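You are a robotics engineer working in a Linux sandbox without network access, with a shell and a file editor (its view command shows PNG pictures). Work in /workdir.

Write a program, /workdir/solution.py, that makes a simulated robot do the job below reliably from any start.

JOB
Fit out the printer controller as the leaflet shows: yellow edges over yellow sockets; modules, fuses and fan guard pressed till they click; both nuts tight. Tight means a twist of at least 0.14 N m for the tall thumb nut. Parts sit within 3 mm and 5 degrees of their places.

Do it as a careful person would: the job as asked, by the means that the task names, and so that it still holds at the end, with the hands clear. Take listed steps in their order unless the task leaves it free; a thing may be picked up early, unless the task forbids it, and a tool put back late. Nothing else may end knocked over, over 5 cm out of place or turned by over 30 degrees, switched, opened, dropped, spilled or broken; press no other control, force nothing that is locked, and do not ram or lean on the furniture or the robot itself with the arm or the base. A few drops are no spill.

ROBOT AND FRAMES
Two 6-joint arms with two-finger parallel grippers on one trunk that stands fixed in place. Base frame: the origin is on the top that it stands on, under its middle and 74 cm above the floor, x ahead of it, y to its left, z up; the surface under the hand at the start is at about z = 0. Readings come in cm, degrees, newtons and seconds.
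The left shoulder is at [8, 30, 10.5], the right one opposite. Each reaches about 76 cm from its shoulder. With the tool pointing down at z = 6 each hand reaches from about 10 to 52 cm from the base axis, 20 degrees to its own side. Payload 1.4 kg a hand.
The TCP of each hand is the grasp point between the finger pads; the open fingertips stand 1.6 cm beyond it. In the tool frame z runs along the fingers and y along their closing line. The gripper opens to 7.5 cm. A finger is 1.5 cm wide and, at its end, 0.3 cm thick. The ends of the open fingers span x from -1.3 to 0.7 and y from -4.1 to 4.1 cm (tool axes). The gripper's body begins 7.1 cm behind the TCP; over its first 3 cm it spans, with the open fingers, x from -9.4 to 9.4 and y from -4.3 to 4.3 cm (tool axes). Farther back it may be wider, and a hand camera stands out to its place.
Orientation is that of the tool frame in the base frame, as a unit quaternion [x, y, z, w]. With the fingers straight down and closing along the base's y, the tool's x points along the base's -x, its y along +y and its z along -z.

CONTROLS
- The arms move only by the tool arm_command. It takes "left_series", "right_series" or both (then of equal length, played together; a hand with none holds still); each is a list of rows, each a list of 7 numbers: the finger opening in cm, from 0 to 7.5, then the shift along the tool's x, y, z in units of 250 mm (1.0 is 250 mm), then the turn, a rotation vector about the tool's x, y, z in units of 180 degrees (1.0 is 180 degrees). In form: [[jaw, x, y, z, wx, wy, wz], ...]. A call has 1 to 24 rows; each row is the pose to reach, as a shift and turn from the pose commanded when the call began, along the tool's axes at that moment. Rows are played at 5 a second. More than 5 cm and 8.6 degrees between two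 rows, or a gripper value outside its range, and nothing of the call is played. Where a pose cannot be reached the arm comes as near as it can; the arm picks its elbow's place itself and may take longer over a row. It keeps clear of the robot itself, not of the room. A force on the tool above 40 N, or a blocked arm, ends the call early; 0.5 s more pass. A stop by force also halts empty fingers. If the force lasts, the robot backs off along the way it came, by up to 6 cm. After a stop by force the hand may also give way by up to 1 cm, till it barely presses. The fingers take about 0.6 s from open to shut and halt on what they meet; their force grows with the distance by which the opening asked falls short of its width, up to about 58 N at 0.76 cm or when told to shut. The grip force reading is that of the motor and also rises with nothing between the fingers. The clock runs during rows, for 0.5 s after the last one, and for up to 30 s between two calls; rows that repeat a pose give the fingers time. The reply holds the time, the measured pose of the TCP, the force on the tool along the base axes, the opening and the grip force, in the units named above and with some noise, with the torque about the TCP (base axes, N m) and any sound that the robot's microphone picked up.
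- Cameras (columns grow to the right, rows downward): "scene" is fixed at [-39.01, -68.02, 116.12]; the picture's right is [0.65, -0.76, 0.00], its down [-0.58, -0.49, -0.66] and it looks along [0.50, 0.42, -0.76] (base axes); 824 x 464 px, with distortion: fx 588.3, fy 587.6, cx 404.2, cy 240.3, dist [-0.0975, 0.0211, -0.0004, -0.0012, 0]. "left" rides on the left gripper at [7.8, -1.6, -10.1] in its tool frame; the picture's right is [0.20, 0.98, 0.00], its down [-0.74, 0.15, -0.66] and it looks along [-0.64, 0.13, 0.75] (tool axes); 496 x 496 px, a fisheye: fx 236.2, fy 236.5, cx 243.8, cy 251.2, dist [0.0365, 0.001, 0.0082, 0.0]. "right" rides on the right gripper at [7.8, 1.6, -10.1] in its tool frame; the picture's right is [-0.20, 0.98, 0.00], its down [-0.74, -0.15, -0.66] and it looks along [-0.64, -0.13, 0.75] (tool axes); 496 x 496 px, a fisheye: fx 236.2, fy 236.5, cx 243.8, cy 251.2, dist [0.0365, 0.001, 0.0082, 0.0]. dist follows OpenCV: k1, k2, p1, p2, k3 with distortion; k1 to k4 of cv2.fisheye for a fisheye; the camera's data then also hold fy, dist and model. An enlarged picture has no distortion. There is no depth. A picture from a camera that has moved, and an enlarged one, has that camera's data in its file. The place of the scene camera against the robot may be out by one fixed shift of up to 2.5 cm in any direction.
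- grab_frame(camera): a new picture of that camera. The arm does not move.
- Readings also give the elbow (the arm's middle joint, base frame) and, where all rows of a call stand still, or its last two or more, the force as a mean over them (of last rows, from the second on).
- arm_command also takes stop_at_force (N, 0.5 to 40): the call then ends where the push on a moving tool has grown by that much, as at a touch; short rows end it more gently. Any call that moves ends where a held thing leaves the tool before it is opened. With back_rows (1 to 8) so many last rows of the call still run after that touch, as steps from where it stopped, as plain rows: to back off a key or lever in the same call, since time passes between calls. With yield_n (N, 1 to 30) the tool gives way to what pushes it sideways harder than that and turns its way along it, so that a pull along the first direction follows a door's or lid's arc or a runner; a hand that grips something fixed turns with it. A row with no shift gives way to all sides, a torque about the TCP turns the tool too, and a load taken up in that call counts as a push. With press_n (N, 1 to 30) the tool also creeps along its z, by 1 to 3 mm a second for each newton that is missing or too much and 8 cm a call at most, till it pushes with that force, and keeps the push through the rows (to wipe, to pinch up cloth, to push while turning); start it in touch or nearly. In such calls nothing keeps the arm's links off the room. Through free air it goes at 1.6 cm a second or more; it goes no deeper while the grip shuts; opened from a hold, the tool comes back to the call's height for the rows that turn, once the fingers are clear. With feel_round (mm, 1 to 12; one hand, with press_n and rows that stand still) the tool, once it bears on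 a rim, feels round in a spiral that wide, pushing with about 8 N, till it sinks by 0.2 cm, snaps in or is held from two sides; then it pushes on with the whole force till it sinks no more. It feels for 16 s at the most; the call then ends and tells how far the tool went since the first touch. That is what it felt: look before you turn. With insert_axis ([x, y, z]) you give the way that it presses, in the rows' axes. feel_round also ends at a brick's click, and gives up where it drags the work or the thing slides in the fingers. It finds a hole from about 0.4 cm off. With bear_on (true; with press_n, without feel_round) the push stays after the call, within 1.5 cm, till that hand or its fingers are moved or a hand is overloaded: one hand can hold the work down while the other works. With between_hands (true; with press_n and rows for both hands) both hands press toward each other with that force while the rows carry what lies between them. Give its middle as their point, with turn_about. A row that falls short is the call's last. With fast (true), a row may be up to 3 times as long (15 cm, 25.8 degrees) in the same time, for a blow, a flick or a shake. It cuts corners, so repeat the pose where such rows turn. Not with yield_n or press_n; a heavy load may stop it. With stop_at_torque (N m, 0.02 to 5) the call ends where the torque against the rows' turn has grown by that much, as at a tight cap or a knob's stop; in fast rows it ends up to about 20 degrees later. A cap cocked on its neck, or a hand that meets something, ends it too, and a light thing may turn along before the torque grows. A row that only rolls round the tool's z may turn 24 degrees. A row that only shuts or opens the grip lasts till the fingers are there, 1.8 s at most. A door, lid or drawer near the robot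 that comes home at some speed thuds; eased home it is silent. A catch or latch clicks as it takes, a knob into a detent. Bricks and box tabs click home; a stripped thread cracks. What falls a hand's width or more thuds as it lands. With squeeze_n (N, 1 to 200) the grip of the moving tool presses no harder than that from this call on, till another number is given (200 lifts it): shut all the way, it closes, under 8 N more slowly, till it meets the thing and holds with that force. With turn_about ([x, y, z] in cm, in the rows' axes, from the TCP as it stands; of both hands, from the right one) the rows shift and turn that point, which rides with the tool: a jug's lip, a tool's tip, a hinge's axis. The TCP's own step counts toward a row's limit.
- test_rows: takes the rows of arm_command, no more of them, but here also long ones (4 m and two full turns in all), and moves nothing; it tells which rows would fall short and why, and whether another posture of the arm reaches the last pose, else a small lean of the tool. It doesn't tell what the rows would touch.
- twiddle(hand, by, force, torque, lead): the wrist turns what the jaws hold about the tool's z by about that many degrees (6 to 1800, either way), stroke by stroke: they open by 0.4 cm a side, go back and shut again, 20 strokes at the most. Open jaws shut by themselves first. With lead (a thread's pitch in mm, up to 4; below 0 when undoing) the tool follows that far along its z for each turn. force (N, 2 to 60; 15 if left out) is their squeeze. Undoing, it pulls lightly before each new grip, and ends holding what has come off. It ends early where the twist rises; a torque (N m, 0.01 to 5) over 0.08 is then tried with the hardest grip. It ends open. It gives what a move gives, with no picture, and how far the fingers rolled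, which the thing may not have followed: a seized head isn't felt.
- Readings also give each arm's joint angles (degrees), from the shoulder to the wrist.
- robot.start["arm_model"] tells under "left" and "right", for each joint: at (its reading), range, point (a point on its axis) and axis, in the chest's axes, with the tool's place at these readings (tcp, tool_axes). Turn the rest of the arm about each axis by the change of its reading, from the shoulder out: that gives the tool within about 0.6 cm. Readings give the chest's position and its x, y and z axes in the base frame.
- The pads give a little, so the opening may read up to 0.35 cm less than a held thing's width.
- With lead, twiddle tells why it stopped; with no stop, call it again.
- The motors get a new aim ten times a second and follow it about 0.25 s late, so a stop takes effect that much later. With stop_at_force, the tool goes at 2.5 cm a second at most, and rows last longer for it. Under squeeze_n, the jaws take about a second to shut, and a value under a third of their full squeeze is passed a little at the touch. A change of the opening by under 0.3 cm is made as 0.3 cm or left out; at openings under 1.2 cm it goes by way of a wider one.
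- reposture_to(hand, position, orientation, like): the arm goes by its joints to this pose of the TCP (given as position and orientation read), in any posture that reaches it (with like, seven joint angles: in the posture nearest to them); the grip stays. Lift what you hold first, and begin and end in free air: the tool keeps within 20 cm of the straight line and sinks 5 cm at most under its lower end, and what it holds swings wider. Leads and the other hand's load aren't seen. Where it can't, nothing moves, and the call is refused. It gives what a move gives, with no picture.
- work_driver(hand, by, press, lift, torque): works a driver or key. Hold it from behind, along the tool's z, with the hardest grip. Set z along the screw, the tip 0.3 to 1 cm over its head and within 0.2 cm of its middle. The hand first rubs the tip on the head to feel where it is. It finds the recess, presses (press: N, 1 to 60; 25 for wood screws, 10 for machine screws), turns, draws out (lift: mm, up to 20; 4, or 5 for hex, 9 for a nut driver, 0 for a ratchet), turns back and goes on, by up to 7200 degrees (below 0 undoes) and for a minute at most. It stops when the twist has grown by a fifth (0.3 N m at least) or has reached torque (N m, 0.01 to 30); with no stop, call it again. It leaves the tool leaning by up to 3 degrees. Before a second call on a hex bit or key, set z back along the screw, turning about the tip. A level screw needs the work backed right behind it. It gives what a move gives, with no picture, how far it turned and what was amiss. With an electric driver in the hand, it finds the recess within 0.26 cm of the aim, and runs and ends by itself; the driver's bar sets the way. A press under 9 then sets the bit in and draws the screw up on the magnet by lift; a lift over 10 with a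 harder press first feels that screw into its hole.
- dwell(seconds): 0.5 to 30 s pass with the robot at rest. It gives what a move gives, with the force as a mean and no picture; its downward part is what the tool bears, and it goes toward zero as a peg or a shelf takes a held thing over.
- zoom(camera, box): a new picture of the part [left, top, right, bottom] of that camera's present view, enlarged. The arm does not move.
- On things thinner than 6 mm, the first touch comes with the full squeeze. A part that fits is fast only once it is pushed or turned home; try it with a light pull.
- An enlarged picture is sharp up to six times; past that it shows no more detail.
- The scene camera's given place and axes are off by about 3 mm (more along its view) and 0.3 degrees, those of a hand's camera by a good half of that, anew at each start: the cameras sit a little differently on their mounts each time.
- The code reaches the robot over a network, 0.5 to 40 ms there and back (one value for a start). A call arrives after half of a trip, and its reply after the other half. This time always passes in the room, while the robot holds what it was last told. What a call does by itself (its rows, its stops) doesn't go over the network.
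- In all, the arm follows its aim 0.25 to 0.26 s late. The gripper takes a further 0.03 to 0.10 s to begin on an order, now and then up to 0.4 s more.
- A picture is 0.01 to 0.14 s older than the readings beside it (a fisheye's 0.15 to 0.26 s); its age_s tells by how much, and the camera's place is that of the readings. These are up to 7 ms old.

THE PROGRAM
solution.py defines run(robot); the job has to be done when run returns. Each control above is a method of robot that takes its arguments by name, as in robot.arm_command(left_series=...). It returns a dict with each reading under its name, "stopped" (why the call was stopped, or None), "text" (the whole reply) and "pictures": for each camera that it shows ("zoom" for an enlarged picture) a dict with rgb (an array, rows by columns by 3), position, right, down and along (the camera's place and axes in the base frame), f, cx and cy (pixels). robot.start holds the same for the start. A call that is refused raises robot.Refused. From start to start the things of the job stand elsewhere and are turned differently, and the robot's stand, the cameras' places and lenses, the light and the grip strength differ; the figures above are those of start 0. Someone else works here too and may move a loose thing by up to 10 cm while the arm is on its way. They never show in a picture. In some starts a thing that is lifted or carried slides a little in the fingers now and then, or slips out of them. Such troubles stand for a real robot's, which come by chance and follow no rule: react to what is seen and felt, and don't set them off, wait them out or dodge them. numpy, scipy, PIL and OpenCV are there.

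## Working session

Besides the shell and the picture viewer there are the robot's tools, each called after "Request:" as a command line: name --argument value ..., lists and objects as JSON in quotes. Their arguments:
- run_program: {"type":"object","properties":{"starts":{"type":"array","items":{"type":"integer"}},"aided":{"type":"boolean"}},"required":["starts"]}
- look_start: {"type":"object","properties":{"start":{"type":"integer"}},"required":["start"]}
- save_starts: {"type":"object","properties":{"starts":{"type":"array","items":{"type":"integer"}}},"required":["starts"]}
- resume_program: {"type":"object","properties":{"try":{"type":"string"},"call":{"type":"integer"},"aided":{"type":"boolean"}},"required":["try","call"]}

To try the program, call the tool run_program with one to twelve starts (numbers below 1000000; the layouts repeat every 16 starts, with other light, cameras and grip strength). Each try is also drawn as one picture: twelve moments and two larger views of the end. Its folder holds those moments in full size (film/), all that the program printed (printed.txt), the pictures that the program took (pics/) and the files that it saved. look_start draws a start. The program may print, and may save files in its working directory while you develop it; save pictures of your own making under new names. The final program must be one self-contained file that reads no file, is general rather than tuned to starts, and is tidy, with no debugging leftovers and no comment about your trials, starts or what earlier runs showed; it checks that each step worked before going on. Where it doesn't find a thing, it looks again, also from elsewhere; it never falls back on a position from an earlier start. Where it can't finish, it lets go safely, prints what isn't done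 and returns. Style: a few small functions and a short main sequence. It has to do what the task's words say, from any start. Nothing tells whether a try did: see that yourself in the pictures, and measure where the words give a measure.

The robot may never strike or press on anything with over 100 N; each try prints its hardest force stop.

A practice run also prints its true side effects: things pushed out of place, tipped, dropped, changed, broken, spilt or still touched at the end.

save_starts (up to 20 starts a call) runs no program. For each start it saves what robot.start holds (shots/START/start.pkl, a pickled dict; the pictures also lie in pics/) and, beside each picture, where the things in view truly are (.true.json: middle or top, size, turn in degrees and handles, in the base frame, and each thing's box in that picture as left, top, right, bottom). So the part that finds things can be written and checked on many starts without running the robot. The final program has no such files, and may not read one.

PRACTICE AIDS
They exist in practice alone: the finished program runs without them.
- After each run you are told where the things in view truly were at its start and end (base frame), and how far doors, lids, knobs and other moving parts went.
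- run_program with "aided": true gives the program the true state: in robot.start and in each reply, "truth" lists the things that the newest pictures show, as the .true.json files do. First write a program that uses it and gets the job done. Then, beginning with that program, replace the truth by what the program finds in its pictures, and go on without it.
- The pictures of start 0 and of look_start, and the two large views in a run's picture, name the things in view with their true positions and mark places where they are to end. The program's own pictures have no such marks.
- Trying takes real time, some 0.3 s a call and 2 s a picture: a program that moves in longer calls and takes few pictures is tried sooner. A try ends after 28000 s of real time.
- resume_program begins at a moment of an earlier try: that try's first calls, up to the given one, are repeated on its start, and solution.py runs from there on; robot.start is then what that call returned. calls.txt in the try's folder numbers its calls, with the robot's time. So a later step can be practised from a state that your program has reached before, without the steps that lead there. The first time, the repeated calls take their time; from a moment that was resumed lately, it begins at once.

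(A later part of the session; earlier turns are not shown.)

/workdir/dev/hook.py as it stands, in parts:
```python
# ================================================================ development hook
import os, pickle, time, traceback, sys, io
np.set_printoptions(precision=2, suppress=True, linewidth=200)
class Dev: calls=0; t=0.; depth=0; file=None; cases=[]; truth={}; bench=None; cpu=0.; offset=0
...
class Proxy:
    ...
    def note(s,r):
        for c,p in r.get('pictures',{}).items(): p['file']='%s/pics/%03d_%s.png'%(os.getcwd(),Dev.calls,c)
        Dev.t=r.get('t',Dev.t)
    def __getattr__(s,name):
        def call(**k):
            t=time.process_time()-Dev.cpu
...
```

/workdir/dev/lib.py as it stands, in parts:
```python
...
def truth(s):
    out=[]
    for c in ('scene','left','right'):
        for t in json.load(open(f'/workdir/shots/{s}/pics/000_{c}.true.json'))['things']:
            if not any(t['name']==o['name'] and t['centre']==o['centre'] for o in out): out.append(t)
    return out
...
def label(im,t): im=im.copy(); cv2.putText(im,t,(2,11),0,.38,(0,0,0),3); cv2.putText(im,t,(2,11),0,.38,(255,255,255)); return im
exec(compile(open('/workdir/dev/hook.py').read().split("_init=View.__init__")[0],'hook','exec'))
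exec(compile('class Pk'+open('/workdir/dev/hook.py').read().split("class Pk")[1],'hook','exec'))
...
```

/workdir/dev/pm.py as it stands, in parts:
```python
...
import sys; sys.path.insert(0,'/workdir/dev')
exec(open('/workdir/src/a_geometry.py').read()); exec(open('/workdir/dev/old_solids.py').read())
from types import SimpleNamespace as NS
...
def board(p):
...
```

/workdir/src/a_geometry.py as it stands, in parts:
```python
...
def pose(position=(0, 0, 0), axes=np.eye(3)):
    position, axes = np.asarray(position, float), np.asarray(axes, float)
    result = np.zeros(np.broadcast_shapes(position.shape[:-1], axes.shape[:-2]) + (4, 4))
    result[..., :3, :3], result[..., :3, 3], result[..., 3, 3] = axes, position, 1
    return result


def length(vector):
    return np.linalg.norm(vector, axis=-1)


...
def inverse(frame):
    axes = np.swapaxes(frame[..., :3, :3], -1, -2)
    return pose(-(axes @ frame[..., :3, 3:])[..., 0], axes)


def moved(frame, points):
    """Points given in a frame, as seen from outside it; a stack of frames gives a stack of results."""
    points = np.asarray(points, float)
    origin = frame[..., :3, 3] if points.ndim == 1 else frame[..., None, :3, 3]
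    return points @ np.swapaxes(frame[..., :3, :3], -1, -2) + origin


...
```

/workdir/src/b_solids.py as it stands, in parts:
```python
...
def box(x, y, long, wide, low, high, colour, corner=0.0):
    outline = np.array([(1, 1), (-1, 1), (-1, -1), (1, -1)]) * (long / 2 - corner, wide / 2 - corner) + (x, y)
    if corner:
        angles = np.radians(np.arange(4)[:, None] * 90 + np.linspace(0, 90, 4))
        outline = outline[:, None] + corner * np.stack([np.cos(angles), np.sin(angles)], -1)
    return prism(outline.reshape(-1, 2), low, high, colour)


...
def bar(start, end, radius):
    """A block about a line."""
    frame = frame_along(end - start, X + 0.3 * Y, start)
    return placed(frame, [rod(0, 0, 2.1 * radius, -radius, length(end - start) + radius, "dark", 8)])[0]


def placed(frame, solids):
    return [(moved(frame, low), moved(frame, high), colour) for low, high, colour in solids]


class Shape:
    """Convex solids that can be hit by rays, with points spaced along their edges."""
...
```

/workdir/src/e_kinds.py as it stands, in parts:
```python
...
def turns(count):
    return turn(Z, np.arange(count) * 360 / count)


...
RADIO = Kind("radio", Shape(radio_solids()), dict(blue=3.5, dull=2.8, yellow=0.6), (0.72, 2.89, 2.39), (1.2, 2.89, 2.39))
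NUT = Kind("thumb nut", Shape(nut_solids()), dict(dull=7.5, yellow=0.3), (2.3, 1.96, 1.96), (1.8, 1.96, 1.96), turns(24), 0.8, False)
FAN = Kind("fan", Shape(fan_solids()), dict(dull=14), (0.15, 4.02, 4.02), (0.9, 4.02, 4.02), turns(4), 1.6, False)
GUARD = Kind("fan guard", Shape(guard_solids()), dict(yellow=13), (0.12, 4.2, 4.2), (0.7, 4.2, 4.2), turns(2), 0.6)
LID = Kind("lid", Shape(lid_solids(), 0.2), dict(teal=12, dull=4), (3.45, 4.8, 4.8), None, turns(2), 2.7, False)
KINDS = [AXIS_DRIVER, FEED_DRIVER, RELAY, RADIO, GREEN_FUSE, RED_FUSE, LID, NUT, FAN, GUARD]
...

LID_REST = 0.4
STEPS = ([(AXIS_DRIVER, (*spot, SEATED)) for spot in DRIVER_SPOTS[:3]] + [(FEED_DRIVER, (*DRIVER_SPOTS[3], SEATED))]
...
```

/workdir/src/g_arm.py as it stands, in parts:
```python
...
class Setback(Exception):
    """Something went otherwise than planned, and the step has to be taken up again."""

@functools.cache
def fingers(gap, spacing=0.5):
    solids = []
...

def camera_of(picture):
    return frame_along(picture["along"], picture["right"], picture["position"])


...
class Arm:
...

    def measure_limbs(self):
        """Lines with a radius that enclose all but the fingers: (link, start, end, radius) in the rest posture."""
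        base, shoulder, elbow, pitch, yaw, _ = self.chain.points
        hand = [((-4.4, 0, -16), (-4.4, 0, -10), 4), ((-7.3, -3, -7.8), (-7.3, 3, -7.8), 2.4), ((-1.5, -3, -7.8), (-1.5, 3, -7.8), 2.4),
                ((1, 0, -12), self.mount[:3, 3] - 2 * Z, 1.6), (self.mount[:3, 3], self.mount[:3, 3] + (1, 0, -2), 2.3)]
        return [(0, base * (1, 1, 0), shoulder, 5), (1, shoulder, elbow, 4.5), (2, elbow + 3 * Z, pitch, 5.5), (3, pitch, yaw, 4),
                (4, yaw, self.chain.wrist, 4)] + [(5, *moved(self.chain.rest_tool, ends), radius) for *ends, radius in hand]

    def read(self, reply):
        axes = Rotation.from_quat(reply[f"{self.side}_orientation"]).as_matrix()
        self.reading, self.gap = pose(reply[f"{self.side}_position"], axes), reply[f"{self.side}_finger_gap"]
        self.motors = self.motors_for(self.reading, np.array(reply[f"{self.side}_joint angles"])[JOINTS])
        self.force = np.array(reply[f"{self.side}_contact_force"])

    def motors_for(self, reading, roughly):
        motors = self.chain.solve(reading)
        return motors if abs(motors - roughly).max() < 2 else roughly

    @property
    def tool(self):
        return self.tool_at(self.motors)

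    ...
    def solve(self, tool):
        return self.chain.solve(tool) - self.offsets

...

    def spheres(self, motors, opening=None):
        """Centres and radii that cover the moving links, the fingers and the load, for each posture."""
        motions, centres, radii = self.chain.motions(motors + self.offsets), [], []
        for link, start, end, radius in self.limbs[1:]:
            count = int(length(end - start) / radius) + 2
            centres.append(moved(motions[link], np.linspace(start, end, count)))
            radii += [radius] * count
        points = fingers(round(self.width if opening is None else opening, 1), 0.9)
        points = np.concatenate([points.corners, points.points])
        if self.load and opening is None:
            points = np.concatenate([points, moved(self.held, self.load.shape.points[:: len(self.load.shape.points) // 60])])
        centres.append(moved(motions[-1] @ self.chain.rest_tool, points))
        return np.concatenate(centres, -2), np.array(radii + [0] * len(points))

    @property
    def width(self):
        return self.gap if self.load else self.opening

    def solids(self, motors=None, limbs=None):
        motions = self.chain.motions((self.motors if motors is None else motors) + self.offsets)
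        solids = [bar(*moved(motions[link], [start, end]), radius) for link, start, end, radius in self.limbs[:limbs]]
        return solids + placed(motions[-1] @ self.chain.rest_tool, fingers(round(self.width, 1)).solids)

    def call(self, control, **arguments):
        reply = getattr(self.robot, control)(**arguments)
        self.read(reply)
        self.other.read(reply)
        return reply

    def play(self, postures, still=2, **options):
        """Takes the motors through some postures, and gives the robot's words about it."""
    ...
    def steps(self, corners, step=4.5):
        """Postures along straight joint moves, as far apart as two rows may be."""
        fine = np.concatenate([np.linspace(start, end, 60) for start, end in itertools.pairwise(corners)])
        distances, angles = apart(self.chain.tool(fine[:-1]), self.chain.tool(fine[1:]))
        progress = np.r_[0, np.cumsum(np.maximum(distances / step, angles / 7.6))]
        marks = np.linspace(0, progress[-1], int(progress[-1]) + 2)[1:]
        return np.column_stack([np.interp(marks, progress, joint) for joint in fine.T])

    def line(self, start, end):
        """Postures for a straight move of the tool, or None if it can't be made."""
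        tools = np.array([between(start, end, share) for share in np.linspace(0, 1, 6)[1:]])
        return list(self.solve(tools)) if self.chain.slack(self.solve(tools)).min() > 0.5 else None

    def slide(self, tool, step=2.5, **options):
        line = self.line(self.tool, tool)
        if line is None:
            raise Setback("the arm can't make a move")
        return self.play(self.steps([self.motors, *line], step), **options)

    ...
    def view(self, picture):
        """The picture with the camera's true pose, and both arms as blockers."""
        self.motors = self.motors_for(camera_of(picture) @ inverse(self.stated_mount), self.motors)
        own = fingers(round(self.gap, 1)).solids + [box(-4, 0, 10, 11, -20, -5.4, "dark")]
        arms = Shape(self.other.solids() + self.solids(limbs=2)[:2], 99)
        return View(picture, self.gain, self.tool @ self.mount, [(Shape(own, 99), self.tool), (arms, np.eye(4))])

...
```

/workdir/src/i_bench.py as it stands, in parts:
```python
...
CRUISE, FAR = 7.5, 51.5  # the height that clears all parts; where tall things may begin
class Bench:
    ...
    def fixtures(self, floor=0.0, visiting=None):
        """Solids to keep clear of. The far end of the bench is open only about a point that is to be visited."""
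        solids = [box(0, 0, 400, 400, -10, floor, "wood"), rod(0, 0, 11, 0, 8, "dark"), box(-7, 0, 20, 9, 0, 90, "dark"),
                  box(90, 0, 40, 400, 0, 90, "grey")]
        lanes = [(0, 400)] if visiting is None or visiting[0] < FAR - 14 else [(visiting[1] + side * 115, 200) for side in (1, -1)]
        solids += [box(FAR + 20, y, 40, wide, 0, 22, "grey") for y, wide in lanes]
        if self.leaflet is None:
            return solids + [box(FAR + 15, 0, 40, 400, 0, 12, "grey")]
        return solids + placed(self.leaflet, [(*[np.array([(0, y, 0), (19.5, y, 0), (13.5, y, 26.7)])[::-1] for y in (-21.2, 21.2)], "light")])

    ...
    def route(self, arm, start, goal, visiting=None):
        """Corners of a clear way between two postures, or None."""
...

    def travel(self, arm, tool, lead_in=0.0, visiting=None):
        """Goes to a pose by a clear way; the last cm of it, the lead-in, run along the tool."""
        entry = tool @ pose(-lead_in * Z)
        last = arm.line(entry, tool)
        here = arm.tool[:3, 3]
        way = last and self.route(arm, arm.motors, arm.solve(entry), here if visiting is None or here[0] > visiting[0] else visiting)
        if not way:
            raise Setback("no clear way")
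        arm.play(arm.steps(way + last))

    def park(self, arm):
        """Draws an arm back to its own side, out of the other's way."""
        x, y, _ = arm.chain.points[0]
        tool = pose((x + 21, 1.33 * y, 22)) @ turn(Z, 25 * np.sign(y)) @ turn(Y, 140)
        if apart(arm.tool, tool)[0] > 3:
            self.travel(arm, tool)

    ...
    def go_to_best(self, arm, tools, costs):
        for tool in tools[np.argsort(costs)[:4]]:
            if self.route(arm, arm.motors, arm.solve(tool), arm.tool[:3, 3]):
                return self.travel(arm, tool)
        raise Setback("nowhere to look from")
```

```bash
cd /workdir; python - <<'EOF'
import re
p='dev/hook.py'; s=open(p).read()
s=s.replace("""        for c,p in r.get('pictures',{}).items(): p['file']='%s/pics/%03d_%s.png'%(os.getcwd(),Dev.calls,c)
""","""        for c,p in r.get('pictures',{}).items():
            os.makedirs('my',exist_ok=True); p['file']='%s/my/%03d_%s.png'%(os.getcwd(),Dev.calls,c); cv2.imwrite(p['file'],p['rgb'][...,::-1],[cv2.IMWRITE_PNG_COMPRESSION,1])
            json.dump({k:np.asarray(v).tolist() for k,v in p.items() if k!='rgb'},open(p['file'][:-4]+'.json','w'))
""").replace("import os, pickle","import json, os, pickle")
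open(p,'w').write(s)

p='src/g_arm.py'; s=open(p).read()
old=s[s.index("    def measure_limbs(self):"):s.index("    def read(self, reply):")]
new='''    def measure_limbs(self):
        """Lines with a radius that enclose the links behind the hand: (link, start, end, radius) in the rest posture."""
        base, shoulder, elbow, pitch, yaw, _ = self.chain.points
        return [(0, base * (1, 1, 0), shoulder, 5), (1, shoulder, elbow, 4.5), (2, elbow + 3 * Z, pitch, 5.5), (3, pitch, yaw, 4),
                (4, yaw, self.chain.wrist, 4)]

    def palm(self):
        """The same for the hand behind its fingers, in the tool's frame: (start, end, radius)."""
        camera = self.stated_mount[:3, 3]
        lines = [((-4.4, 0, -16), (-4.4, 0, -10), 4), ((-7.3, -3, -7.8), (-7.3, 3, -7.8), 2.4), ((-1.5, -3, -7.8), (-1.5, 3, -7.8), 2.4),
                 ((1, 0, -12), camera - 2 * Z, 1.6), (camera, camera + (1, 0, -2), 2.3)]
        return [(np.array(start), np.array(end), radius) for start, end, radius in lines]

    def hand_spheres(self, opening):
        points = fingers(round(opening, 1), 0.7)
        return np.concatenate([beads(*line) for line in self.palm()] + [np.pad(part, ((0, 0), (0, 1))) for part in (points.corners, points.points)])

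    def hand_solids(self, opening):
        return [bar(*line) for line in self.palm()] + fingers(round(opening, 1)).solids

'''
s=s.replace(old,new)
old=s[s.index("    def spheres(self, motors, opening=None):"):s.index("    def call(self, control")]
new='''    def spheres(self, motors, opening=None):
        """Centres and radii that cover the moving links, the hand and its load (or the bare hand, at an opening)."""
        motions = self.chain.motions(motors + self.offsets)
        groups = [(motions[link], beads(*line)) for link, *line in self.limbs[1:]]
        groups.append((motions[-1] @ self.chain.rest_tool, self.hand_spheres(opening or self.width)))
        if self.load and not opening:
            points = self.load.shape.points[:: len(self.load.shape.points) // 60]
            groups.append((groups[-1][0] @ self.held, np.pad(points, ((0, 0), (0, 1)))))
        return (np.concatenate([moved(frame, spheres[:, :3]) for frame, spheres in groups], -2),
                np.concatenate([spheres[:, 3] for _, spheres in groups]))

    @property
    def width(self):
        return self.gap if self.load else self.opening

    def link_solids(self, motors):
        motions = self.chain.motions(motors + self.offsets)
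        return [bar(*moved(motions[link], [start, end]), radius) for link, start, end, radius in self.limbs]

    def solids(self):
        load = placed(self.held, [box(*self.load.shape.centre[:2], *np.ptp(self.load.shape.corners, 0)[:2], 0,
                                      2 * self.load.shape.centre[2], "dark")]) if self.load else []
        return self.link_solids(self.motors) + placed(self.tool, self.hand_solids(self.width) + load)

'''
s=s.replace(old,new)
s=s.replace("Shape(self.other.solids() + self.solids(limbs=2)[:2], 99)","Shape(self.other.solids() + self.link_solids(self.motors)[:2], 99)")
s=s.replace('''def camera_of(picture):''','''def beads(start, end, radius):
    """Spheres along a line, as rows of centre and radius."""
    return np.linspace((*start, radius), (*end, radius), int(length(end - start) / radius) + 2)


def camera_of(picture):''')
open(p,'w').write(s)

p='src/e_kinds.py'; s=open(p).read()
s=s.replace("LID_REST = 0.4","LID_REST = 1.6").replace("turns(2), 2.7, False)","turns(2), 1.47, False)").replace("(2.3, 1.96, 1.96), (1.8","(2.75, 1.96, 1.96), (1.9")
open(p,'w').write(s)

p='src/i_bench.py'; s=open(p).read()
old=s[s.index("    def travel(self"):s.index("    def park(self")]
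new='''    def raised(self, arm, tools, opening=None):
        """Poses lifted straight up till the hand and its load clear all parts."""
        centres, radii = arm.spheres(arm.motors, opening)
        local = moved(inverse(arm.tool), centres[radii == 0])
        lowest = moved(tools, local)[..., 2].min(-1)
        return pose(np.maximum(self.cruise(tools[..., :3, 3]) - lowest, 0)[..., None] * Z) @ tools

    def cruise(self, points):
        near_lid = self.lid_top() > 0 and length(points[..., :2] - self.board[:2, 3]) < 16
        return np.where(near_lid, self.lid_top() + 1.5, CRUISE)

    def lid_top(self):
        return LID_REST + 6.4 if any(kind is LID for kind, _ in self.fitted) else 0

    def travel(self, arm, tool):
        """Goes to a pose: straight up from among the parts, over them by a clear way, and straight down."""
        start, end = self.raised(arm, arm.tool), self.raised(arm, tool)
        first, last = arm.line(arm.tool, start) or [arm.motors], arm.line(end, tool)
        way = last and self.route(arm, first[-1], arm.solve(end), max(start[:3, 3], end[:3, 3], key=lambda point: point[0]))
        if not way:
            raise Setback("no clear way")
        arm.play(arm.steps([arm.motors, *first, *way, *last]))

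'''
s=s.replace(old,new)
s=s.replace('''        if self.leaflet is None:
''','''        if self.lid_top():
            solids += placed(self.board, [box(0, 0, 6, 21, 0, self.lid_top() - 1.5, "light"), box(0, 0, 6, 6, 0, self.lid_top(), "teal")])
        if self.leaflet is None:
''')
s=s.replace('''        for tool in tools[np.argsort(costs)[:4]]:
            if self.route(arm, arm.motors, arm.solve(tool), arm.tool[:3, 3]):
                return self.travel(arm, tool)
        raise Setback("nowhere to look from")''','''        for tool in tools[np.argsort(costs)[:4]]:
            with contextlib.suppress(NoWay):
                return self.travel(arm, tool)
        raise NoWay("nowhere to look from")''').replace('raise Setback("no clear way")','raise NoWay("no clear way")')
open(p,'w').write(s)
p='src/g_arm.py'; s=open(p).read()
s=s.replace('''@functools.cache
def fingers''','''class NoWay(Setback):
    """A move can't be made, and so it wasn't begun."""


@functools.cache
def fingers''').replace('''raise Setback("the arm can't make a move")''','''raise NoWay("the arm can't make a move")''')
open(p,'w').write(s)
p='src/a_geometry.py'; s=open(p).read(); s="import contextlib\n"+s; open(p,'w').write(s)
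EOF
cat > dev/t8.py <<'EOF'
from lib import *
for s in range(16):
    T=truth(s); h=[t for t in T if 'holder' in t['name']]
    print(s,[ (t['name'][:9],t['centre'],t['tilt']) for t in T if t['size'][0]<5 and t['foot_top_z'][0]>0.15 or t['size'][0]<5 and t['tilt'] not in(0,90,100,91,89)])
EOF
cd dev; python t8.py
```

```text
0 [('feed driv', [20.9, 34.7, 1.0], 103), ('radio mod', [33.5, 26.2, 1.4], 0), ('red fuse', [31.4, 13.0, 0.4], 97), ('green fus', [43.6, 15.7, 0.2], 87)]
1 [('axis driv', [39.8, 10.9, 1.3], 100), ('radio mod', [27.1, 1.1, 1.0], 17), ('red fuse', [25.5, 21.2, 0.2], 87), ('green fus', [45.1, -15.6, 0.2], 87)]
2 [('axis driv', [41.0, 5.5, 1.1], 100), ('radio mod', [25.9, -8.3, 0.9], 12), ('red fuse', [56.8, 35.5, 0.2], 87), ('green fus', [23.2, 14.0, 0.2], 87)]
3 [('red fuse', [29.4, 42.1, 0.2], 87), ('green fus', [20.0, 6.1, 0.2], 87)]
4 [('axis driv', [33.2, 37.2, 1.3], 100), ('heater re', [41.4, 5.3, 1.2], 90), ('red fuse', [46.4, 7.1, 0.2], 87), ('green fus', [44.9, 11.9, 0.2], 87)]
5 [('axis driv', [44.1, -2.0, 1.0], 104), ('feed driv', [27.0, 25.7, 1.1], 127), ('heater re', [37.4, 21.9, 1.4], 90), ('red fuse', [19.8, -5.0, 0.2], 87), ('green fus', [13.2, 4.0, 0.2], 87)]
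6 [('axis driv', [28.6, 53.0, 1.3], 100), ('feed driv', [33.7, 32.9, 0.9], 83), ('radio mod', [28.5, 31.7, 0.9], 12), ('red fuse', [19.5, 59.7, 0.2], 87), ('green fus', [39.8, 51.4, 0.8], 87)]
7 [('axis driv', [25.3, 17.0, 0.9], 109), ('axis driv', [26.4, 31.8, 1.0], 104), ('red fuse', [44.7, 20.5, 0.2], 87), ('green fus', [17.1, 18.4, 0.2], 87)]
8 [('axis driv', [32.3, 46.6, 1.0], 104), ('red fuse', [16.0, 50.1, 0.2], 87), ('green fus', [41.8, 35.7, 0.8], 120)]
9 [('feed driv', [36.8, 16.0, 0.9], 113), ('heater re', [26.5, 28.9, 1.0], 102), ('red fuse', [35.2, 22.5, 0.8], 87), ('green fus', [46.0, 22.1, 0.5], 87)]
10 [('red fuse', [59.8, 26.7, 0.2], 87), ('green fus', [56.3, 39.9, 0.2], 87)]
11 [('axis driv', [41.2, 15.1, 1.1], 100), ('axis driv', [28.3, 49.4, 1.1], 125), ('feed driv', [27.4, 33.7, 1.3], 100), ('heater re', [32.1, 21.5, 1.2], 90), ('radio mod', [25.4, 7.5, 0.9], 12), ('red fuse', [46.0, 19.8, 0.2], 87), ('green fus', [22.8, 44.4, 0.8], 87)]
12 [('axis driv', [31.6, 7.3, 0.9], 80), ('feed driv', [24.7, -10.7, 0.8], 104), ('red fuse', [28.7, 24.8, 0.8], 87), ('green fus', [31.8, 32.0, 0.9], 111)]
13 [('heater re', [31.0, 10.0, 1.4], 90), ('red fuse', [49.1, -12.0, 0.2], 87), ('green fus', [36.9, 19.1, 0.8], 87)]
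14 [('axis driv', [35.7, 16.1, 1.3], 100), ('heater re', [41.9, -16.5, 1.2], 90), ('red fuse', [54.6, 12.5, 0.2], 87), ('green fus', [35.2, 21.4, 0.2], 87)]
15 [('axis driv', [22.0, 29.7, 1.3], 100), ('feed driv', [28.3, -22.9, 0.9], 103), ('heater re', [34.1, 0.5, 1.2], 90), ('heater re', [21.8, -4.7, 1.2], 90), ('red fuse', [60.5, 13.9, 0.2], 87), ('green fus', [45.9, 24.3, 0.2], 87)]
```

Request:
run_program --starts '[4,5,6,7,8,9,10,11,12,13,14,15]'

```text
start 4: the program ran to its end; ended at 92 s after 53 calls; force stops 0; side effects: none; picture: runs/012_start4/film.png
truly, at the start (base frame, cm): controller lid middle [44.6, -26.8, 3.1], turned 1.0 degrees; cooling fan middle [29.2, -20.0, 0.5], turned 80.0 degrees; axis driver middle [33.2, 37.2, 1.3], turned 160.0 degrees; axis driver middle [12.4, 14.8, 0.7], turned -132.0 degrees; axis driver middle [20.7, 24.3, 0.7], turned 156.0 degrees; heater relay middle [33.1, 15.6, 0.8], turned 152.0 degrees; heater relay middle [41.4, 5.3, 1.2], turned 25.0 degrees; radio module middle [19.2, 18.4, 0.8], turned 87.0 degrees; red fuse middle [46.4, 7.1, 0.2], turned 68.0 degrees; green fuse middle [44.9, 11.9, 0.2], turned -127.0 degrees; fan guard middle [33.0, -37.2, 0.4], turned -49.0 degrees; tall thumb nut middle [10.6, -8.5, 1.0], turned 170.0 degrees; tall thumb nut middle [13.1, -2.5, 1.0], turned 143.0 degrees; parts pad middle [34.7, 30.5, 0.3], turned -93.0 degrees; fuse holder middle [46.0, 27.0, 0.6], turned -90.0 degrees; leaflet middle [62.7, 2.5, 13.3], turned -94.0 degrees
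truly, at the end (base frame, cm): controller lid middle [44.6, -26.8, 3.1], turned 1.0 degrees; cooling fan middle [29.2, -20.0, 0.5], turned 80.0 degrees; axis driver middle [33.2, 37.2, 1.3], turned 160.0 degrees; axis driver middle [12.4, 14.8, 0.7], turned -132.0 degrees; axis driver middle [20.7, 24.3, 0.7], turned 156.0 degrees; feed driver middle [16.2, 37.3, 0.7], turned -122.0 degrees; heater relay middle [33.1, 15.6, 0.8], turned 152.0 degrees; heater relay middle [41.4, 5.3, 1.2], turned 25.0 degrees; radio module middle [19.2, 18.4, 0.8], turned 87.0 degrees; red fuse middle [46.4, 7.1, 0.2], turned 68.0 degrees; green fuse middle [44.9, 11.9, 0.2], turned -127.0 degrees; fan guard middle [33.0, -37.2, 0.4], turned -49.0 degrees; tall thumb nut middle [10.6, -8.5, 1.0], turned 170.0 degrees; tall thumb nut middle [13.1, -2.5, 1.0], turned 143.0 degrees; parts pad middle [34.7, 30.5, 0.3], turned -93.0 degrees; leaflet middle [62.7, 2.5, 13.3], turned -94.0 degrees
012_start4 t 92 real 170 calls 53

start 5: the program ran to its end; ended at 92 s after 50 calls; force stops 0; side effects: none; picture: runs/012_start5/film.png
truly, at the start (base frame, cm): controller lid middle [54.5, -48.1, 3.1], turned -88.0 degrees; cooling fan middle [26.6, -48.3, 0.5], turned -165.0 degrees; axis driver middle [44.2, 7.1, 0.7], turned -169.0 degrees; axis driver middle [44.5, 30.9, 0.7], turned 64.0 degrees; axis driver middle [44.1, -2.0, 1.0], turned -33.0 degrees; feed driver middle [27.0, 25.7, 1.1], turned -153.0 degrees; heater relay middle [37.4, 21.9, 1.4], turned -16.0 degrees; heater relay middle [20.0, 22.3, 0.8], turned 51.0 degrees; radio module middle [26.0, 30.7, 0.8], turned -178.0 degrees; red fuse middle [19.8, -5.0, 0.2], turned 94.0 degrees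; green fuse middle [13.2, 4.0, 0.2], turned -82.0 degrees; fan guard middle [21.5, -21.1, 0.4], turned -18.0 degrees; tall thumb nut middle [40.6, -35.2, 1.0], turned 170.0 degrees; tall thumb nut middle [20.0, -37.2, 1.0], turned 116.0 degrees; parts pad middle [34.2, 17.2, 0.3], turned -89.0 degrees; fuse holder middle [46.0, 17.0, 0.6], turned -90.0 degrees
truly, at the end (base frame, cm): controller lid middle [54.5, -48.1, 3.1], turned -88.0 degrees; cooling fan middle [26.6, -48.3, 0.5], turned -165.0 degrees; axis driver middle [44.2, 7.1, 0.7], turned -169.0 degrees; axis driver middle [44.5, 30.9, 0.7], turned 64.0 degrees; axis driver middle [44.1, -2.0, 1.0], turned -33.0 degrees; feed driver middle [27.0, 25.7, 1.1], turned -153.0 degrees; heater relay middle [37.4, 21.9, 1.4], turned -16.0 degrees; heater relay middle [20.0, 22.3, 0.8], turned 51.0 degrees; radio module middle [26.0, 30.7, 0.8], turned -178.0 degrees; red fuse middle [19.8, -5.0, 0.2], turned 94.0 degrees; green fuse middle [13.2, 4.0, 0.2], turned -82.0 degrees; fan guard middle [21.5, -21.1, 0.4], turned -18.0 degrees; tall thumb nut middle [40.6, -35.2, 1.0], turned 170.0 degrees; tall thumb nut middle [20.0, -37.2, 1.0], turned 116.0 degrees; leaflet middle [60.7, -7.4, 13.3], turned -93.0 degrees; fuse holder middle [46.0, 17.0, 0.6], turned -90.0 degrees
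012_start5 t 92 real 159 calls 50

start 6: the program ran to its end; ended at 93 s after 49 calls; force stops 0; side effects: none; picture: runs/012_start6/film.png
truly, at the start (base frame, cm): controller lid middle [48.5, -14.4, 3.1], turned 165.0 degrees; cooling fan middle [16.0, 16.6, 0.5], turned -115.0 degrees; axis driver middle [28.6, 53.0, 1.3], turned -125.0 degrees; axis driver middle [11.5, 50.5, 0.7], turned 167.0 degrees; axis driver middle [35.4, 37.7, 0.7], turned -117.0 degrees; feed driver middle [33.7, 32.9, 0.9], turned 76.0 degrees; heater relay middle [59.4, 56.2, 0.8], turned 61.0 degrees; heater relay middle [45.7, 25.7, 0.8], turned -18.0 degrees; radio module middle [28.5, 31.7, 0.9], turned 66.0 degrees; red fuse middle [19.5, 59.7, 0.2], turned -19.0 degrees; green fuse middle [39.8, 51.4, 0.8], turned 59.0 degrees; fan guard middle [11.3, 6.9, 0.4], turned -165.0 degrees; tall thumb nut middle [20.8, 2.1, 1.0], turned -144.0 degrees; tall thumb nut middle [26.6, 2.0, 1.0], turned 156.0 degrees; fuse holder middle [46.0, 47.0, 0.6], turned -90.0 degrees; leaflet middle [63.2, 30.1, 13.3], turned -84.0 degrees
truly, at the end (base frame, cm): controller lid middle [48.5, -14.4, 3.1], turned 165.0 degrees; cooling fan middle [16.0, 16.6, 0.5], turned -115.0 degrees; axis driver middle [28.6, 53.0, 1.3], turned -125.0 degrees; axis driver middle [11.5, 50.5, 0.7], turned 167.0 degrees; axis driver middle [35.4, 37.7, 0.7], turned -117.0 degrees; feed driver middle [33.7, 32.9, 0.9], turned 76.0 degrees; heater relay middle [59.4, 56.2, 0.8], turned 61.0 degrees; heater relay middle [45.7, 25.7, 0.8], turned -18.0 degrees; radio module middle [28.5, 31.7, 0.9], turned 66.0 degrees; red fuse middle [19.5, 59.7, 0.2], turned -19.0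 degrees; green fuse middle [39.8, 51.4, 0.8], turned 59.0 degrees; fan guard middle [11.3, 6.9, 0.4], turned -165.0 degrees; tall thumb nut middle [20.8, 2.1, 1.0], turned -144.0 degrees; tall thumb nut middle [26.6, 2.0, 1.0], turned 156.0 degrees; parts pad middle [34.4, 51.9, 0.3], turned -91.0 degrees; fuse holder middle [46.0, 47.0, 0.6], turned -90.0 degrees
012_start6 t 93 real 164 calls 49

start 7: the program ran to its end; ended at 110 s after 57 calls; force stops 0; side effects: none; picture: runs/012_start7/film.png
truly, at the start (base frame, cm): controller lid middle [35.9, -30.4, 3.1], turned 158.0 degrees; cooling fan middle [30.2, -11.6, 0.5], turned 13.0 degrees; axis driver middle [25.3, 17.0, 0.9], turned -180.0 degrees; axis driver middle [26.4, 31.8, 1.0], turned 170.0 degrees; axis driver middle [49.1, 46.4, 0.7], turned 175.0 degrees; feed driver middle [28.8, -5.7, 0.7], turned 85.0 degrees; heater relay middle [23.8, 21.9, 0.8], turned -49.0 degrees; heater relay middle [20.8, 13.9, 0.8], turned -138.0 degrees; radio module middle [56.3, 37.2, 0.8], turned -81.0 degrees; red fuse middle [44.7, 20.5, 0.2], turned 90.0 degrees; green fuse middle [17.1, 18.4, 0.2], turned 91.0 degrees; fan guard middle [13.7, -9.2, 0.4], turned -128.0 degrees; tall thumb nut middle [40.9, -15.5, 1.0], turned -140.0 degrees; tall thumb nut middle [23.7, -3.4, 1.0], turned -43.0 degrees; fuse holder middle [46.0, 37.0, 0.6], turned -90.0 degrees; parts pad middle [34.5, 39.9, 0.3], turned -90.0 degrees
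truly, at the end (base frame, cm): controller lid middle [35.9, -30.4, 3.1], turned 158.0 degrees; cooling fan middle [30.2, -11.6, 0.5], turned 13.0 degrees; axis driver middle [26.4, 31.8, 1.0], turned 170.0 degrees; axis driver middle [49.1, 46.4, 0.7], turned 175.0 degrees; feed driver middle [28.8, -5.7, 0.7], turned 85.0 degrees; radio module middle [56.3, 37.2, 0.8], turned -81.0 degrees; red fuse middle [44.7, 20.5, 0.2], turned 90.0 degrees; green fuse middle [17.1, 18.4, 0.2], turned 91.0 degrees; fan guard middle [13.7, -9.2, 0.4], turned -128.0 degrees; tall thumb nut middle [40.9, -15.5, 1.0], turned -140.0 degrees; tall thumb nut middle [23.7, -3.4, 1.0], turned -43.0 degrees; leaflet middle [59.3, 9.4, 13.3], turned -91.0 degrees; parts pad middle [34.5, 39.9, 0.3], turned -90.0 degrees; fuse holder middle [46.0, 37.0, 0.6], turned -90.0 degrees
012_start7 t 110 real 187 calls 57

start 8: the program ran to its end; ended at 99 s after 53 calls; force stops 0; side effects: none; picture: runs/012_start8/film.png
truly, at the start (base frame, cm): controller lid middle [48.8, -24.0, 3.1], turned -55.0 degrees; cooling fan middle [14.8, -22.6, 0.5], turned -179.0 degrees; axis driver middle [32.3, 46.6, 1.0], turned 65.0 degrees; axis driver middle [46.8, 5.9, 0.7], turned -27.0 degrees; axis driver middle [47.9, 15.2, 0.7], turned 86.0 degrees; feed driver middle [24.6, -1.2, 0.7], turned -118.0 degrees; heater relay middle [52.5, 40.9, 0.8], turned -48.0 degrees; heater relay middle [19.4, 16.3, 0.8], turned 54.0 degrees; radio module middle [46.5, 27.0, 0.8], turned -21.0 degrees; red fuse middle [16.0, 50.1, 0.2], turned 106.0 degrees; green fuse middle [41.8, 35.7, 0.8], turned 104.0 degrees; fan guard middle [16.4, -12.3, 0.4], turned 143.0 degrees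; tall thumb nut middle [28.5, -19.9, 1.0], turned -43.0 degrees; tall thumb nut middle [10.5, 4.5, 1.0], turned -97.0 degrees; parts pad middle [35.3, 35.7, 0.3], turned -87.0 degrees; fuse holder middle [46.0, 37.0, 0.6], turned -90.0 degrees
truly, at the end (base frame, cm): controller lid middle [48.8, -24.0, 3.1], turned -55.0 degrees; cooling fan middle [14.8, -22.6, 0.5], turned -179.0 degrees; axis driver middle [32.3, 46.6, 1.0], turned 65.0 degrees; axis driver middle [46.8, 5.9, 0.7], turned -27.0 degrees; axis driver middle [47.9, 15.2, 0.7], turned 86.0 degrees; feed driver middle [24.6, -1.2, 0.7], turned -118.0 degrees; heater relay middle [52.5, 40.9, 0.8], turned -48.0 degrees; heater relay middle [19.4, 16.3, 0.8], turned 54.0 degrees; radio module middle [46.5, 27.0, 0.8], turned -21.0 degrees; red fuse middle [16.0, 50.1, 0.2], turned 106.0 degrees; green fuse middle [41.8, 35.7, 0.8], turned 104.0 degrees; fan guard middle [16.4, -12.3, 0.4], turned 143.0 degrees; tall thumb nut middle [28.5, -19.9, 1.0], turned -43.0 degrees; tall thumb nut middle [10.5, 4.5, 1.0], turned -97.0 degrees; parts pad middle [35.3, 35.7, 0.3], turned -87.0 degrees; fuse holder middle [46.0, 37.0, 0.6], turned -90.0 degrees
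012_start8 t 99 real 169 calls 53

start 9: the program ran to its end; ended at 109 s after 56 calls; force stops 0; side effects: none; picture: runs/012_start9/film.png
truly, at the start (base frame, cm): controller lid middle [51.2, -28.8, 3.1], turned -93.0 degrees; cooling fan middle [38.1, -33.3, 0.5], turned 70.0 degrees; axis driver middle [47.1, -5.3, 0.7], turned -18.0 degrees; axis driver middle [16.7, 13.7, 0.7], turned 84.0 degrees; axis driver middle [20.0, 28.1, 0.7], turned -50.0 degrees; feed driver middle [36.8, 16.0, 0.9], turned -90.0 degrees; heater relay middle [26.5, 28.9, 1.0], turned -160.0 degrees; heater relay middle [19.4, -0.5, 0.8], turned 97.0 degrees; radio module middle [57.3, 33.2, 0.8], turned 152.0 degrees; red fuse middle [35.2, 22.5, 0.8], turned -130.0 degrees; green fuse middle [46.0, 22.1, 0.5], turned -177.0 degrees; fan guard middle [12.2, -42.8, 0.4], turned -153.0 degrees; tall thumb nut middle [25.8, -21.3, 1.0], turned -141.0 degrees; tall thumb nut middle [45.0, -43.6, 1.0], turned -40.0 degrees; parts pad middle [34.0, 27.0, 0.3], turned -90.0 degrees; fuse holder middle [48.8, 22.8, 0.6], turned -86.0 degrees
truly, at the end (base frame, cm): controller lid middle [51.2, -28.8, 3.1], turned -93.0 degrees; cooling fan middle [38.1, -33.3, 0.5], turned 70.0 degrees; axis driver middle [47.1, -5.3, 0.7], turned -18.0 degrees; axis driver middle [16.7, 13.7, 0.7], turned 84.0 degrees; axis driver middle [20.0, 28.1, 0.7], turned -50.0 degrees; feed driver middle [36.8, 16.0, 0.9], turned -90.0 degrees; heater relay middle [26.5, 28.9, 1.0], turned -160.0 degrees; heater relay middle [19.4, -0.5, 0.8], turned 97.0 degrees; radio module middle [57.3, 33.2, 0.8], turned 152.0 degrees; red fuse middle [35.2, 22.5, 0.8], turned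 -130.0 degrees; green fuse middle [46.0, 22.1, 0.5], turned -177.0 degrees; fan guard middle [12.2, -42.8, 0.4], turned -153.0 degrees; tall thumb nut middle [25.8, -21.3, 1.0], turned -141.0 degrees; tall thumb nut middle [45.0, -43.6, 1.0], turned -40.0 degrees; parts pad middle [34.0, 27.0, 0.3], turned -90.0 degrees; leaflet middle [65.2, 4.9, 13.3], turned -88.0 degrees
012_start9 t 109 real 179 calls 56

start 10: the program ran to its end; ended at 92 s after 50 calls; force stops 0; side effects: none; picture: runs/012_start10/film.png
truly, at the start (base frame, cm): controller lid middle [44.0, -18.0, 3.1], turned -90.0 degrees; cooling fan middle [10.9, -13.3, 0.5], turned -64.0 degrees; axis driver middle [36.3, 25.0, 0.7], turned -169.0 degrees; axis driver middle [20.1, 19.8, 0.7], turned 21.0 degrees; axis driver middle [29.6, 50.3, 0.7], turned -121.0 degrees; feed driver middle [47.7, 12.5, 0.7], turned -93.0 degrees; heater relay middle [43.0, 19.9, 1.0], turned 20.0 degrees; heater relay middle [48.4, 25.8, 0.8], turned -72.0 degrees; radio module middle [19.6, 41.1, 0.8], turned -8.0 degrees; red fuse middle [59.8, 26.7, 0.2], turned -27.0 degrees; green fuse middle [56.3, 39.9, 0.2], turned 76.0 degrees; fan guard middle [26.5, -17.0, 0.4], turned 14.0 degrees; tall thumb nut middle [26.8, -25.9, 1.0], turned -112.0 degrees; tall thumb nut middle [21.4, -10.1, 1.0], turned 16.0 degrees; parts pad middle [34.0, 37.0, 0.3], turned -90.0 degrees; fuse holder middle [46.0, 37.0, 0.6], turned -90.0 degrees
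truly, at the end (base frame, cm): controller lid middle [44.0, -18.0, 3.1], turned -90.0 degrees; cooling fan middle [10.9, -13.3, 0.5], turned -64.0 degrees; axis driver middle [36.3, 25.0, 0.7], turned -169.0 degrees; axis driver middle [20.1, 19.8, 0.7], turned 21.0 degrees; axis driver middle [29.6, 50.3, 0.7], turned -121.0 degrees; feed driver middle [47.7, 12.5, 0.7], turned -93.0 degrees; heater relay middle [43.0, 19.9, 1.0], turned 20.0 degrees; heater relay middle [48.4, 25.8, 0.8], turned -72.0 degrees; radio module middle [19.6, 41.1, 0.8], turned -8.0 degrees; red fuse middle [59.8, 26.7, 0.2], turned -27.0 degrees; green fuse middle [56.3, 39.9, 0.2], turned 76.0 degrees; fan guard middle [26.5, -17.0, 0.4], turned 14.0 degrees; tall thumb nut middle [26.8, -25.9, 1.0], turned -112.0 degrees; tall thumb nut middle [21.4, -10.1, 1.0], turned 16.0 degrees; leaflet middle [61.7, 1.7, 13.3], turned -91.0 degrees; parts pad middle [34.0, 37.0, 0.3], turned -90.0 degrees
012_start10 t 92 real 166 calls 50

start 11: the program ran to its end; ended at 1 s after 3 calls; force stops 0; side effects: none; picture: runs/012_start11/film.png
truly, at the start (base frame, cm): controller lid middle [46.7, -30.5, 3.1], turned 71.0 degrees; cooling fan middle [33.2, -31.1, 0.5], turned -20.0 degrees; axis driver middle [41.2, 15.1, 1.1], turned -156.0 degrees; axis driver middle [45.5, 24.9, 0.7], turned -142.0 degrees; axis driver middle [28.3, 49.4, 1.1], turned 85.0 degrees; feed driver middle [27.4, 33.7, 1.3], turned -47.0 degrees; heater relay middle [36.7, 22.1, 1.2], turned 90.0 degrees; heater relay middle [32.1, 21.5, 1.2], turned 172.0 degrees; radio module middle [25.4, 7.5, 0.9], turned 45.0 degrees; red fuse middle [46.0, 19.8, 0.2], turned 97.0 degrees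; green fuse middle [22.8, 44.4, 0.8], turned 31.0 degrees; fan guard middle [45.2, -7.4, 0.4], turned 68.0 degrees; tall thumb nut middle [32.4, -17.9, 1.0], turned -167.0 degrees; tall thumb nut middle [22.3, -4.7, 1.0], turned 134.0 degrees; fuse holder middle [46.0, 37.0, 0.6], turned -90.0 degrees; parts pad middle [25.4, 39.2, 0.3], turned -60.0 degrees
truly, at the end (base frame, cm): controller lid middle [46.7, -30.5, 3.1], turned 71.0 degrees; cooling fan middle [33.2, -31.1, 0.5], turned -20.0 degrees; axis driver middle [41.2, 15.1, 1.1], turned -156.0 degrees; axis driver middle [45.5, 24.9, 0.7], turned -142.0 degrees; axis driver middle [28.3, 49.4, 1.1], turned 85.0 degrees; feed driver middle [27.4, 33.7, 1.3], turned -47.0 degrees; heater relay middle [36.7, 22.1, 1.2], turned 90.0 degrees; heater relay middle [32.1, 21.5, 1.2], turned 172.0 degrees; radio module middle [25.4, 7.5, 0.9], turned 45.0 degrees; red fuse middle [46.0, 19.8, 0.2], turned 97.0 degrees; green fuse middle [22.8, 44.4, 0.8], turned 31.0 degrees; fan guard middle [45.2, -7.4, 0.4], turned 68.0 degrees; tall thumb nut middle [32.4, -17.9, 1.0], turned -167.0 degrees; tall thumb nut middle [22.3, -4.7, 1.0], turned 134.0 degrees; fuse holder middle [46.0, 37.0, 0.6], turned -90.0 degrees; parts pad middle [25.4, 39.2, 0.3], turned -60.0 degrees
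CRASH tattr(s.robot,name)(**k)
           ~~~~~~~~~~~~~~~~~~~~~^^^^^
           ~~~~~~~~~~~~^^
Refused: 7.51 is not a number from 0 to 7.5

012_start11 t 0 real 5 calls 2

start 12: the program ran to its end; ended at 1 s after 3 calls; force stops 0; side effects: none; picture: runs/012_start12/film.png
truly, at the start (base frame, cm): controller lid middle [45.4, -39.5, 3.1], turned 12.0 degrees; cooling fan middle [14.9, -23.9, 0.5], turned -13.0 degrees; axis driver middle [20.7, 17.1, 0.7], turned -126.0 degrees; axis driver middle [49.3, -0.4, 0.7], turned -105.0 degrees; axis driver middle [31.6, 7.3, 0.9], turned 90.0 degrees; feed driver middle [24.7, -10.7, 0.8], turned 168.0 degrees; heater relay middle [52.6, 31.6, 0.8], turned -151.0 degrees; heater relay middle [47.2, -9.5, 0.8], turned -56.0 degrees; radio module middle [44.0, 36.4, 0.8], turned -149.0 degrees; red fuse middle [28.7, 24.8, 0.8], turned -6.0 degrees; green fuse middle [31.8, 32.0, 0.9], turned 149.0 degrees; fan guard middle [15.4, -7.2, 0.4], turned -7.0 degrees; tall thumb nut middle [20.0, -16.4, 1.0], turned 137.0 degrees; tall thumb nut middle [21.2, -31.4, 1.0], turned 54.0 degrees; parts pad middle [34.0, 22.0, 0.3], turned -90.0 degrees; fuse holder middle [46.0, 22.0, 0.6], turned -90.0 degrees
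truly, at the end (base frame, cm): controller lid middle [45.4, -39.5, 3.1], turned 12.0 degrees; cooling fan middle [14.9, -23.9, 0.5], turned -13.0 degrees; axis driver middle [20.7, 17.1, 0.7], turned -126.0 degrees; axis driver middle [49.3, -0.4, 0.7], turned -105.0 degrees; axis driver middle [31.6, 7.3, 0.9], turned 90.0 degrees; feed driver middle [24.7, -10.7, 0.8], turned 168.0 degrees; heater relay middle [52.6, 31.6, 0.8], turned -151.0 degrees; heater relay middle [47.2, -9.5, 0.8], turned -56.0 degrees; radio module middle [44.0, 36.4, 0.8], turned -149.0 degrees; red fuse middle [28.7, 24.8, 0.8], turned -6.0 degrees; green fuse middle [31.8, 32.0, 0.9], turned 149.0 degrees; fan guard middle [15.4, -7.2, 0.4], turned -7.0 degrees; tall thumb nut middle [20.0, -16.4, 1.0], turned 137.0 degrees; tall thumb nut middle [21.2, -31.4, 1.0], turned 54.0 degrees; parts pad middle [34.0, 22.0, 0.3], turned -90.0 degrees; fuse holder middle [46.0, 22.0, 0.6], turned -90.0 degrees
CRASH tattr(s.robot,name)(**k)
           ~~~~~~~~~~~~~~~~~~~~~^^^^^
           ~~~~~~~~~~~~^^
Refused: 7.51 is not a number from 0 to 7.5

012_start12 t 0 real 5 calls 2

start 13: the program ran to its end; ended at 91 s after 50 calls; force stops 0; side effects: none; picture: runs/012_start13/film.png
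truly, at the start (base frame, cm): controller lid middle [41.3, -55.8, 3.1], turned 71.0 degrees; cooling fan middle [20.6, -35.8, 0.5], turned -9.0 degrees; axis driver middle [24.2, 36.1, 0.7], turned -113.0 degrees; axis driver middle [56.7, 26.8, 0.7], turned 82.0 degrees; axis driver middle [52.5, 21.8, 0.7], turned -169.0 degrees; heater relay middle [31.0, 10.0, 1.4], turned -84.0 degrees; heater relay middle [45.8, -2.1, 0.8], turned 35.0 degrees; radio module middle [48.2, 32.0, 0.8], turned -38.0 degrees; red fuse middle [49.1, -12.0, 0.2], turned 17.0 degrees; green fuse middle [36.9, 19.1, 0.8], turned -21.0 degrees; fan guard middle [16.0, -14.0, 0.4], turned -70.0 degrees; tall thumb nut middle [24.0, -27.7, 1.0], turned -172.0 degrees; tall thumb nut middle [26.4, -52.1, 1.0], turned -23.0 degrees; parts pad middle [34.1, 19.4, 0.3], turned -93.0 degrees; fuse holder middle [46.0, 17.0, 0.6], turned -90.0 degrees; leaflet middle [63.6, -12.0, 13.3], turned -87.0 degrees
truly, at the end (base frame, cm): controller lid middle [41.3, -55.8, 3.1], turned 71.0 degrees; cooling fan middle [20.6, -35.8, 0.5], turned -9.0 degrees; axis driver middle [24.2, 36.1, 0.7], turned -113.0 degrees; axis driver middle [56.7, 26.8, 0.7], turned 82.0 degrees; axis driver middle [52.5, 21.8, 0.7], turned -169.0 degrees; feed driver middle [21.3, 24.9, 0.7], turned -84.0 degrees; heater relay middle [31.0, 10.0, 1.4], turned -84.0 degrees; heater relay middle [45.8, -2.1, 0.8], turned 35.0 degrees; radio module middle [48.2, 32.0, 0.8], turned -38.0 degrees; red fuse middle [49.1, -12.0, 0.2], turned 17.0 degrees; green fuse middle [36.9, 19.1, 0.8], turned -21.0 degrees; fan guard middle [16.0, -14.0, 0.4], turned -70.0 degrees; tall thumb nut middle [24.0, -27.7, 1.0],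 turned -172.0 degrees; tall thumb nut middle [26.4, -52.1, 1.0], turned -23.0 degrees; leaflet middle [63.6, -12.0, 13.3], turned -87.0 degrees; parts pad middle [34.1, 19.4, 0.3], turned -93.0 degrees
012_start13 t 91 real 159 calls 50

start 14: the program ran to its end; ended at 92 s after 49 calls; force stops 0; side effects: none; picture: runs/012_start14/film.png
truly, at the start (base frame, cm): controller lid middle [48.0, -58.5, 3.1], turned -17.0 degrees; cooling fan middle [12.8, -62.6, 0.5], turned -134.0 degrees; axis driver middle [20.8, -12.4, 0.7], turned 16.0 degrees; axis driver middle [16.6, 10.6, 0.7], turned -149.0 degrees; axis driver middle [35.7, 16.1, 1.3], turned -103.0 degrees; feed driver middle [29.1, -35.3, 0.7], turned 176.0 degrees; heater relay middle [39.1, 24.4, 0.8], turned 103.0 degrees; heater relay middle [41.9, -16.5, 1.2], turned -5.0 degrees; radio module middle [51.8, 23.6, 0.8], turned -58.0 degrees; red fuse middle [54.6, 12.5, 0.2], turned -105.0 degrees; green fuse middle [35.2, 21.4, 0.2], turned -21.0 degrees; fan guard middle [39.8, -40.6, 0.4], turned -57.0 degrees; tall thumb nut middle [18.1, -53.1, 1.0], turned -38.0 degrees; tall thumb nut middle [27.5, -43.8, 1.0], turned -115.0 degrees; filament carton middle [63.0, 40.0, 10.3], turned -87.0 degrees; fuse holder middle [46.0, 7.0, 0.6], turned -90.0 degrees
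truly, at the end (base frame, cm): controller lid middle [48.0, -58.5, 3.1], turned -17.0 degrees; cooling fan middle [12.8, -62.6, 0.5], turned -134.0 degrees; axis driver middle [20.8, -12.4, 0.7], turned 16.0 degrees; axis driver middle [16.6, 10.6, 0.7], turned -149.0 degrees; axis driver middle [35.7, 16.1, 1.3], turned -103.0 degrees; feed driver middle [29.1, -35.3, 0.7], turned 176.0 degrees; heater relay middle [39.1, 24.4, 0.8], turned 103.0 degrees; heater relay middle [41.9, -16.5, 1.2], turned -5.0 degrees; radio module middle [51.8, 23.6, 0.8], turned -58.0 degrees; red fuse middle [54.6, 12.5, 0.2], turned -105.0 degrees; green fuse middle [35.2, 21.4, 0.2], turned -21.0 degrees; fan guard middle [39.8, -40.6, 0.4], turned -57.0 degrees; tall thumb nut middle [18.1, -53.1, 1.0], turned -38.0 degrees; tall thumb nut middle [27.5, -43.8, 1.0], turned -115.0 degrees; filament carton middle [63.0, 40.0, 10.3], turned -87.0 degrees; parts pad middle [32.0, 6.1, 0.3], turned -86.0 degrees
012_start14 t 92 real 150 calls 49

start 15: the program ran to its end; ended at 100 s after 54 calls; force stops 0; side effects: none; picture: runs/012_start15/film.png
truly, at the start (base frame, cm): controller lid middle [39.0, -41.3, 3.1], turned -91.0 degrees; cooling fan middle [21.7, -37.3, 0.5], turned -56.0 degrees; axis driver middle [22.0, 29.7, 1.3], turned -106.0 degrees; axis driver middle [38.9, -5.7, 0.7], turned -5.0 degrees; axis driver middle [7.7, -0.7, 0.7], turned -62.0 degrees; feed driver middle [28.3, -22.9, 0.9], turned -132.0 degrees; heater relay middle [34.1, 0.5, 1.2], turned 100.0 degrees; heater relay middle [21.8, -4.7, 1.2], turned -14.0 degrees; radio module middle [36.4, 8.5, 0.8], turned 126.0 degrees; red fuse middle [60.5, 13.9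, 0.2], turned 106.0 degrees; green fuse middle [45.9, 24.3, 0.2], turned 156.0 degrees; fan guard middle [25.1, -48.9, 0.4], turned 116.0 degrees; tall thumb nut middle [13.9, -25.2, 1.0], turned -153.0 degrees; tall thumb nut middle [14.1, -55.8, 1.0], turned 6.0 degrees; fuse holder middle [41.0, 17.0, 0.6], turned -90.0 degrees; parts pad middle [29.1, 21.6, 0.3], turned -85.0 degrees
truly, at the end (base frame, cm): controller lid middle [39.0, -41.3, 3.1], turned -91.0 degrees; cooling fan middle [21.7, -37.3, 0.5], turned -56.0 degrees; axis driver middle [22.0, 29.7, 1.3], turned -106.0 degrees; axis driver middle [38.9, -5.7, 0.7], turned -5.0 degrees; axis driver middle [7.7, -0.7, 0.7], turned -62.0 degrees; feed driver middle [28.3, -22.9, 0.9], turned -132.0 degrees; heater relay middle [34.1, 0.5, 1.2], turned 100.0 degrees; heater relay middle [21.8, -4.7, 1.2], turned -14.0 degrees; radio module middle [36.4, 8.5, 0.8], turned 126.0 degrees; red fuse middle [60.5, 13.9, 0.2], turned 106.0 degrees; green fuse middle [45.9, 24.3, 0.2], turned 156.0 degrees; fan guard middle [25.1, -48.9, 0.4], turned 116.0 degrees; tall thumb nut middle [13.9, -25.2, 1.0], turned -153.0 degrees; leaflet middle [57.4, -19.5, 13.3], turned -92.0 degrees; parts pad middle [29.1, 21.6, 0.3], turned -85.0 degrees; fuse holder middle [41.0, 17.0, 0.6], turned -90.0 degrees
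012_start15 t 100 real 159 calls 54
```

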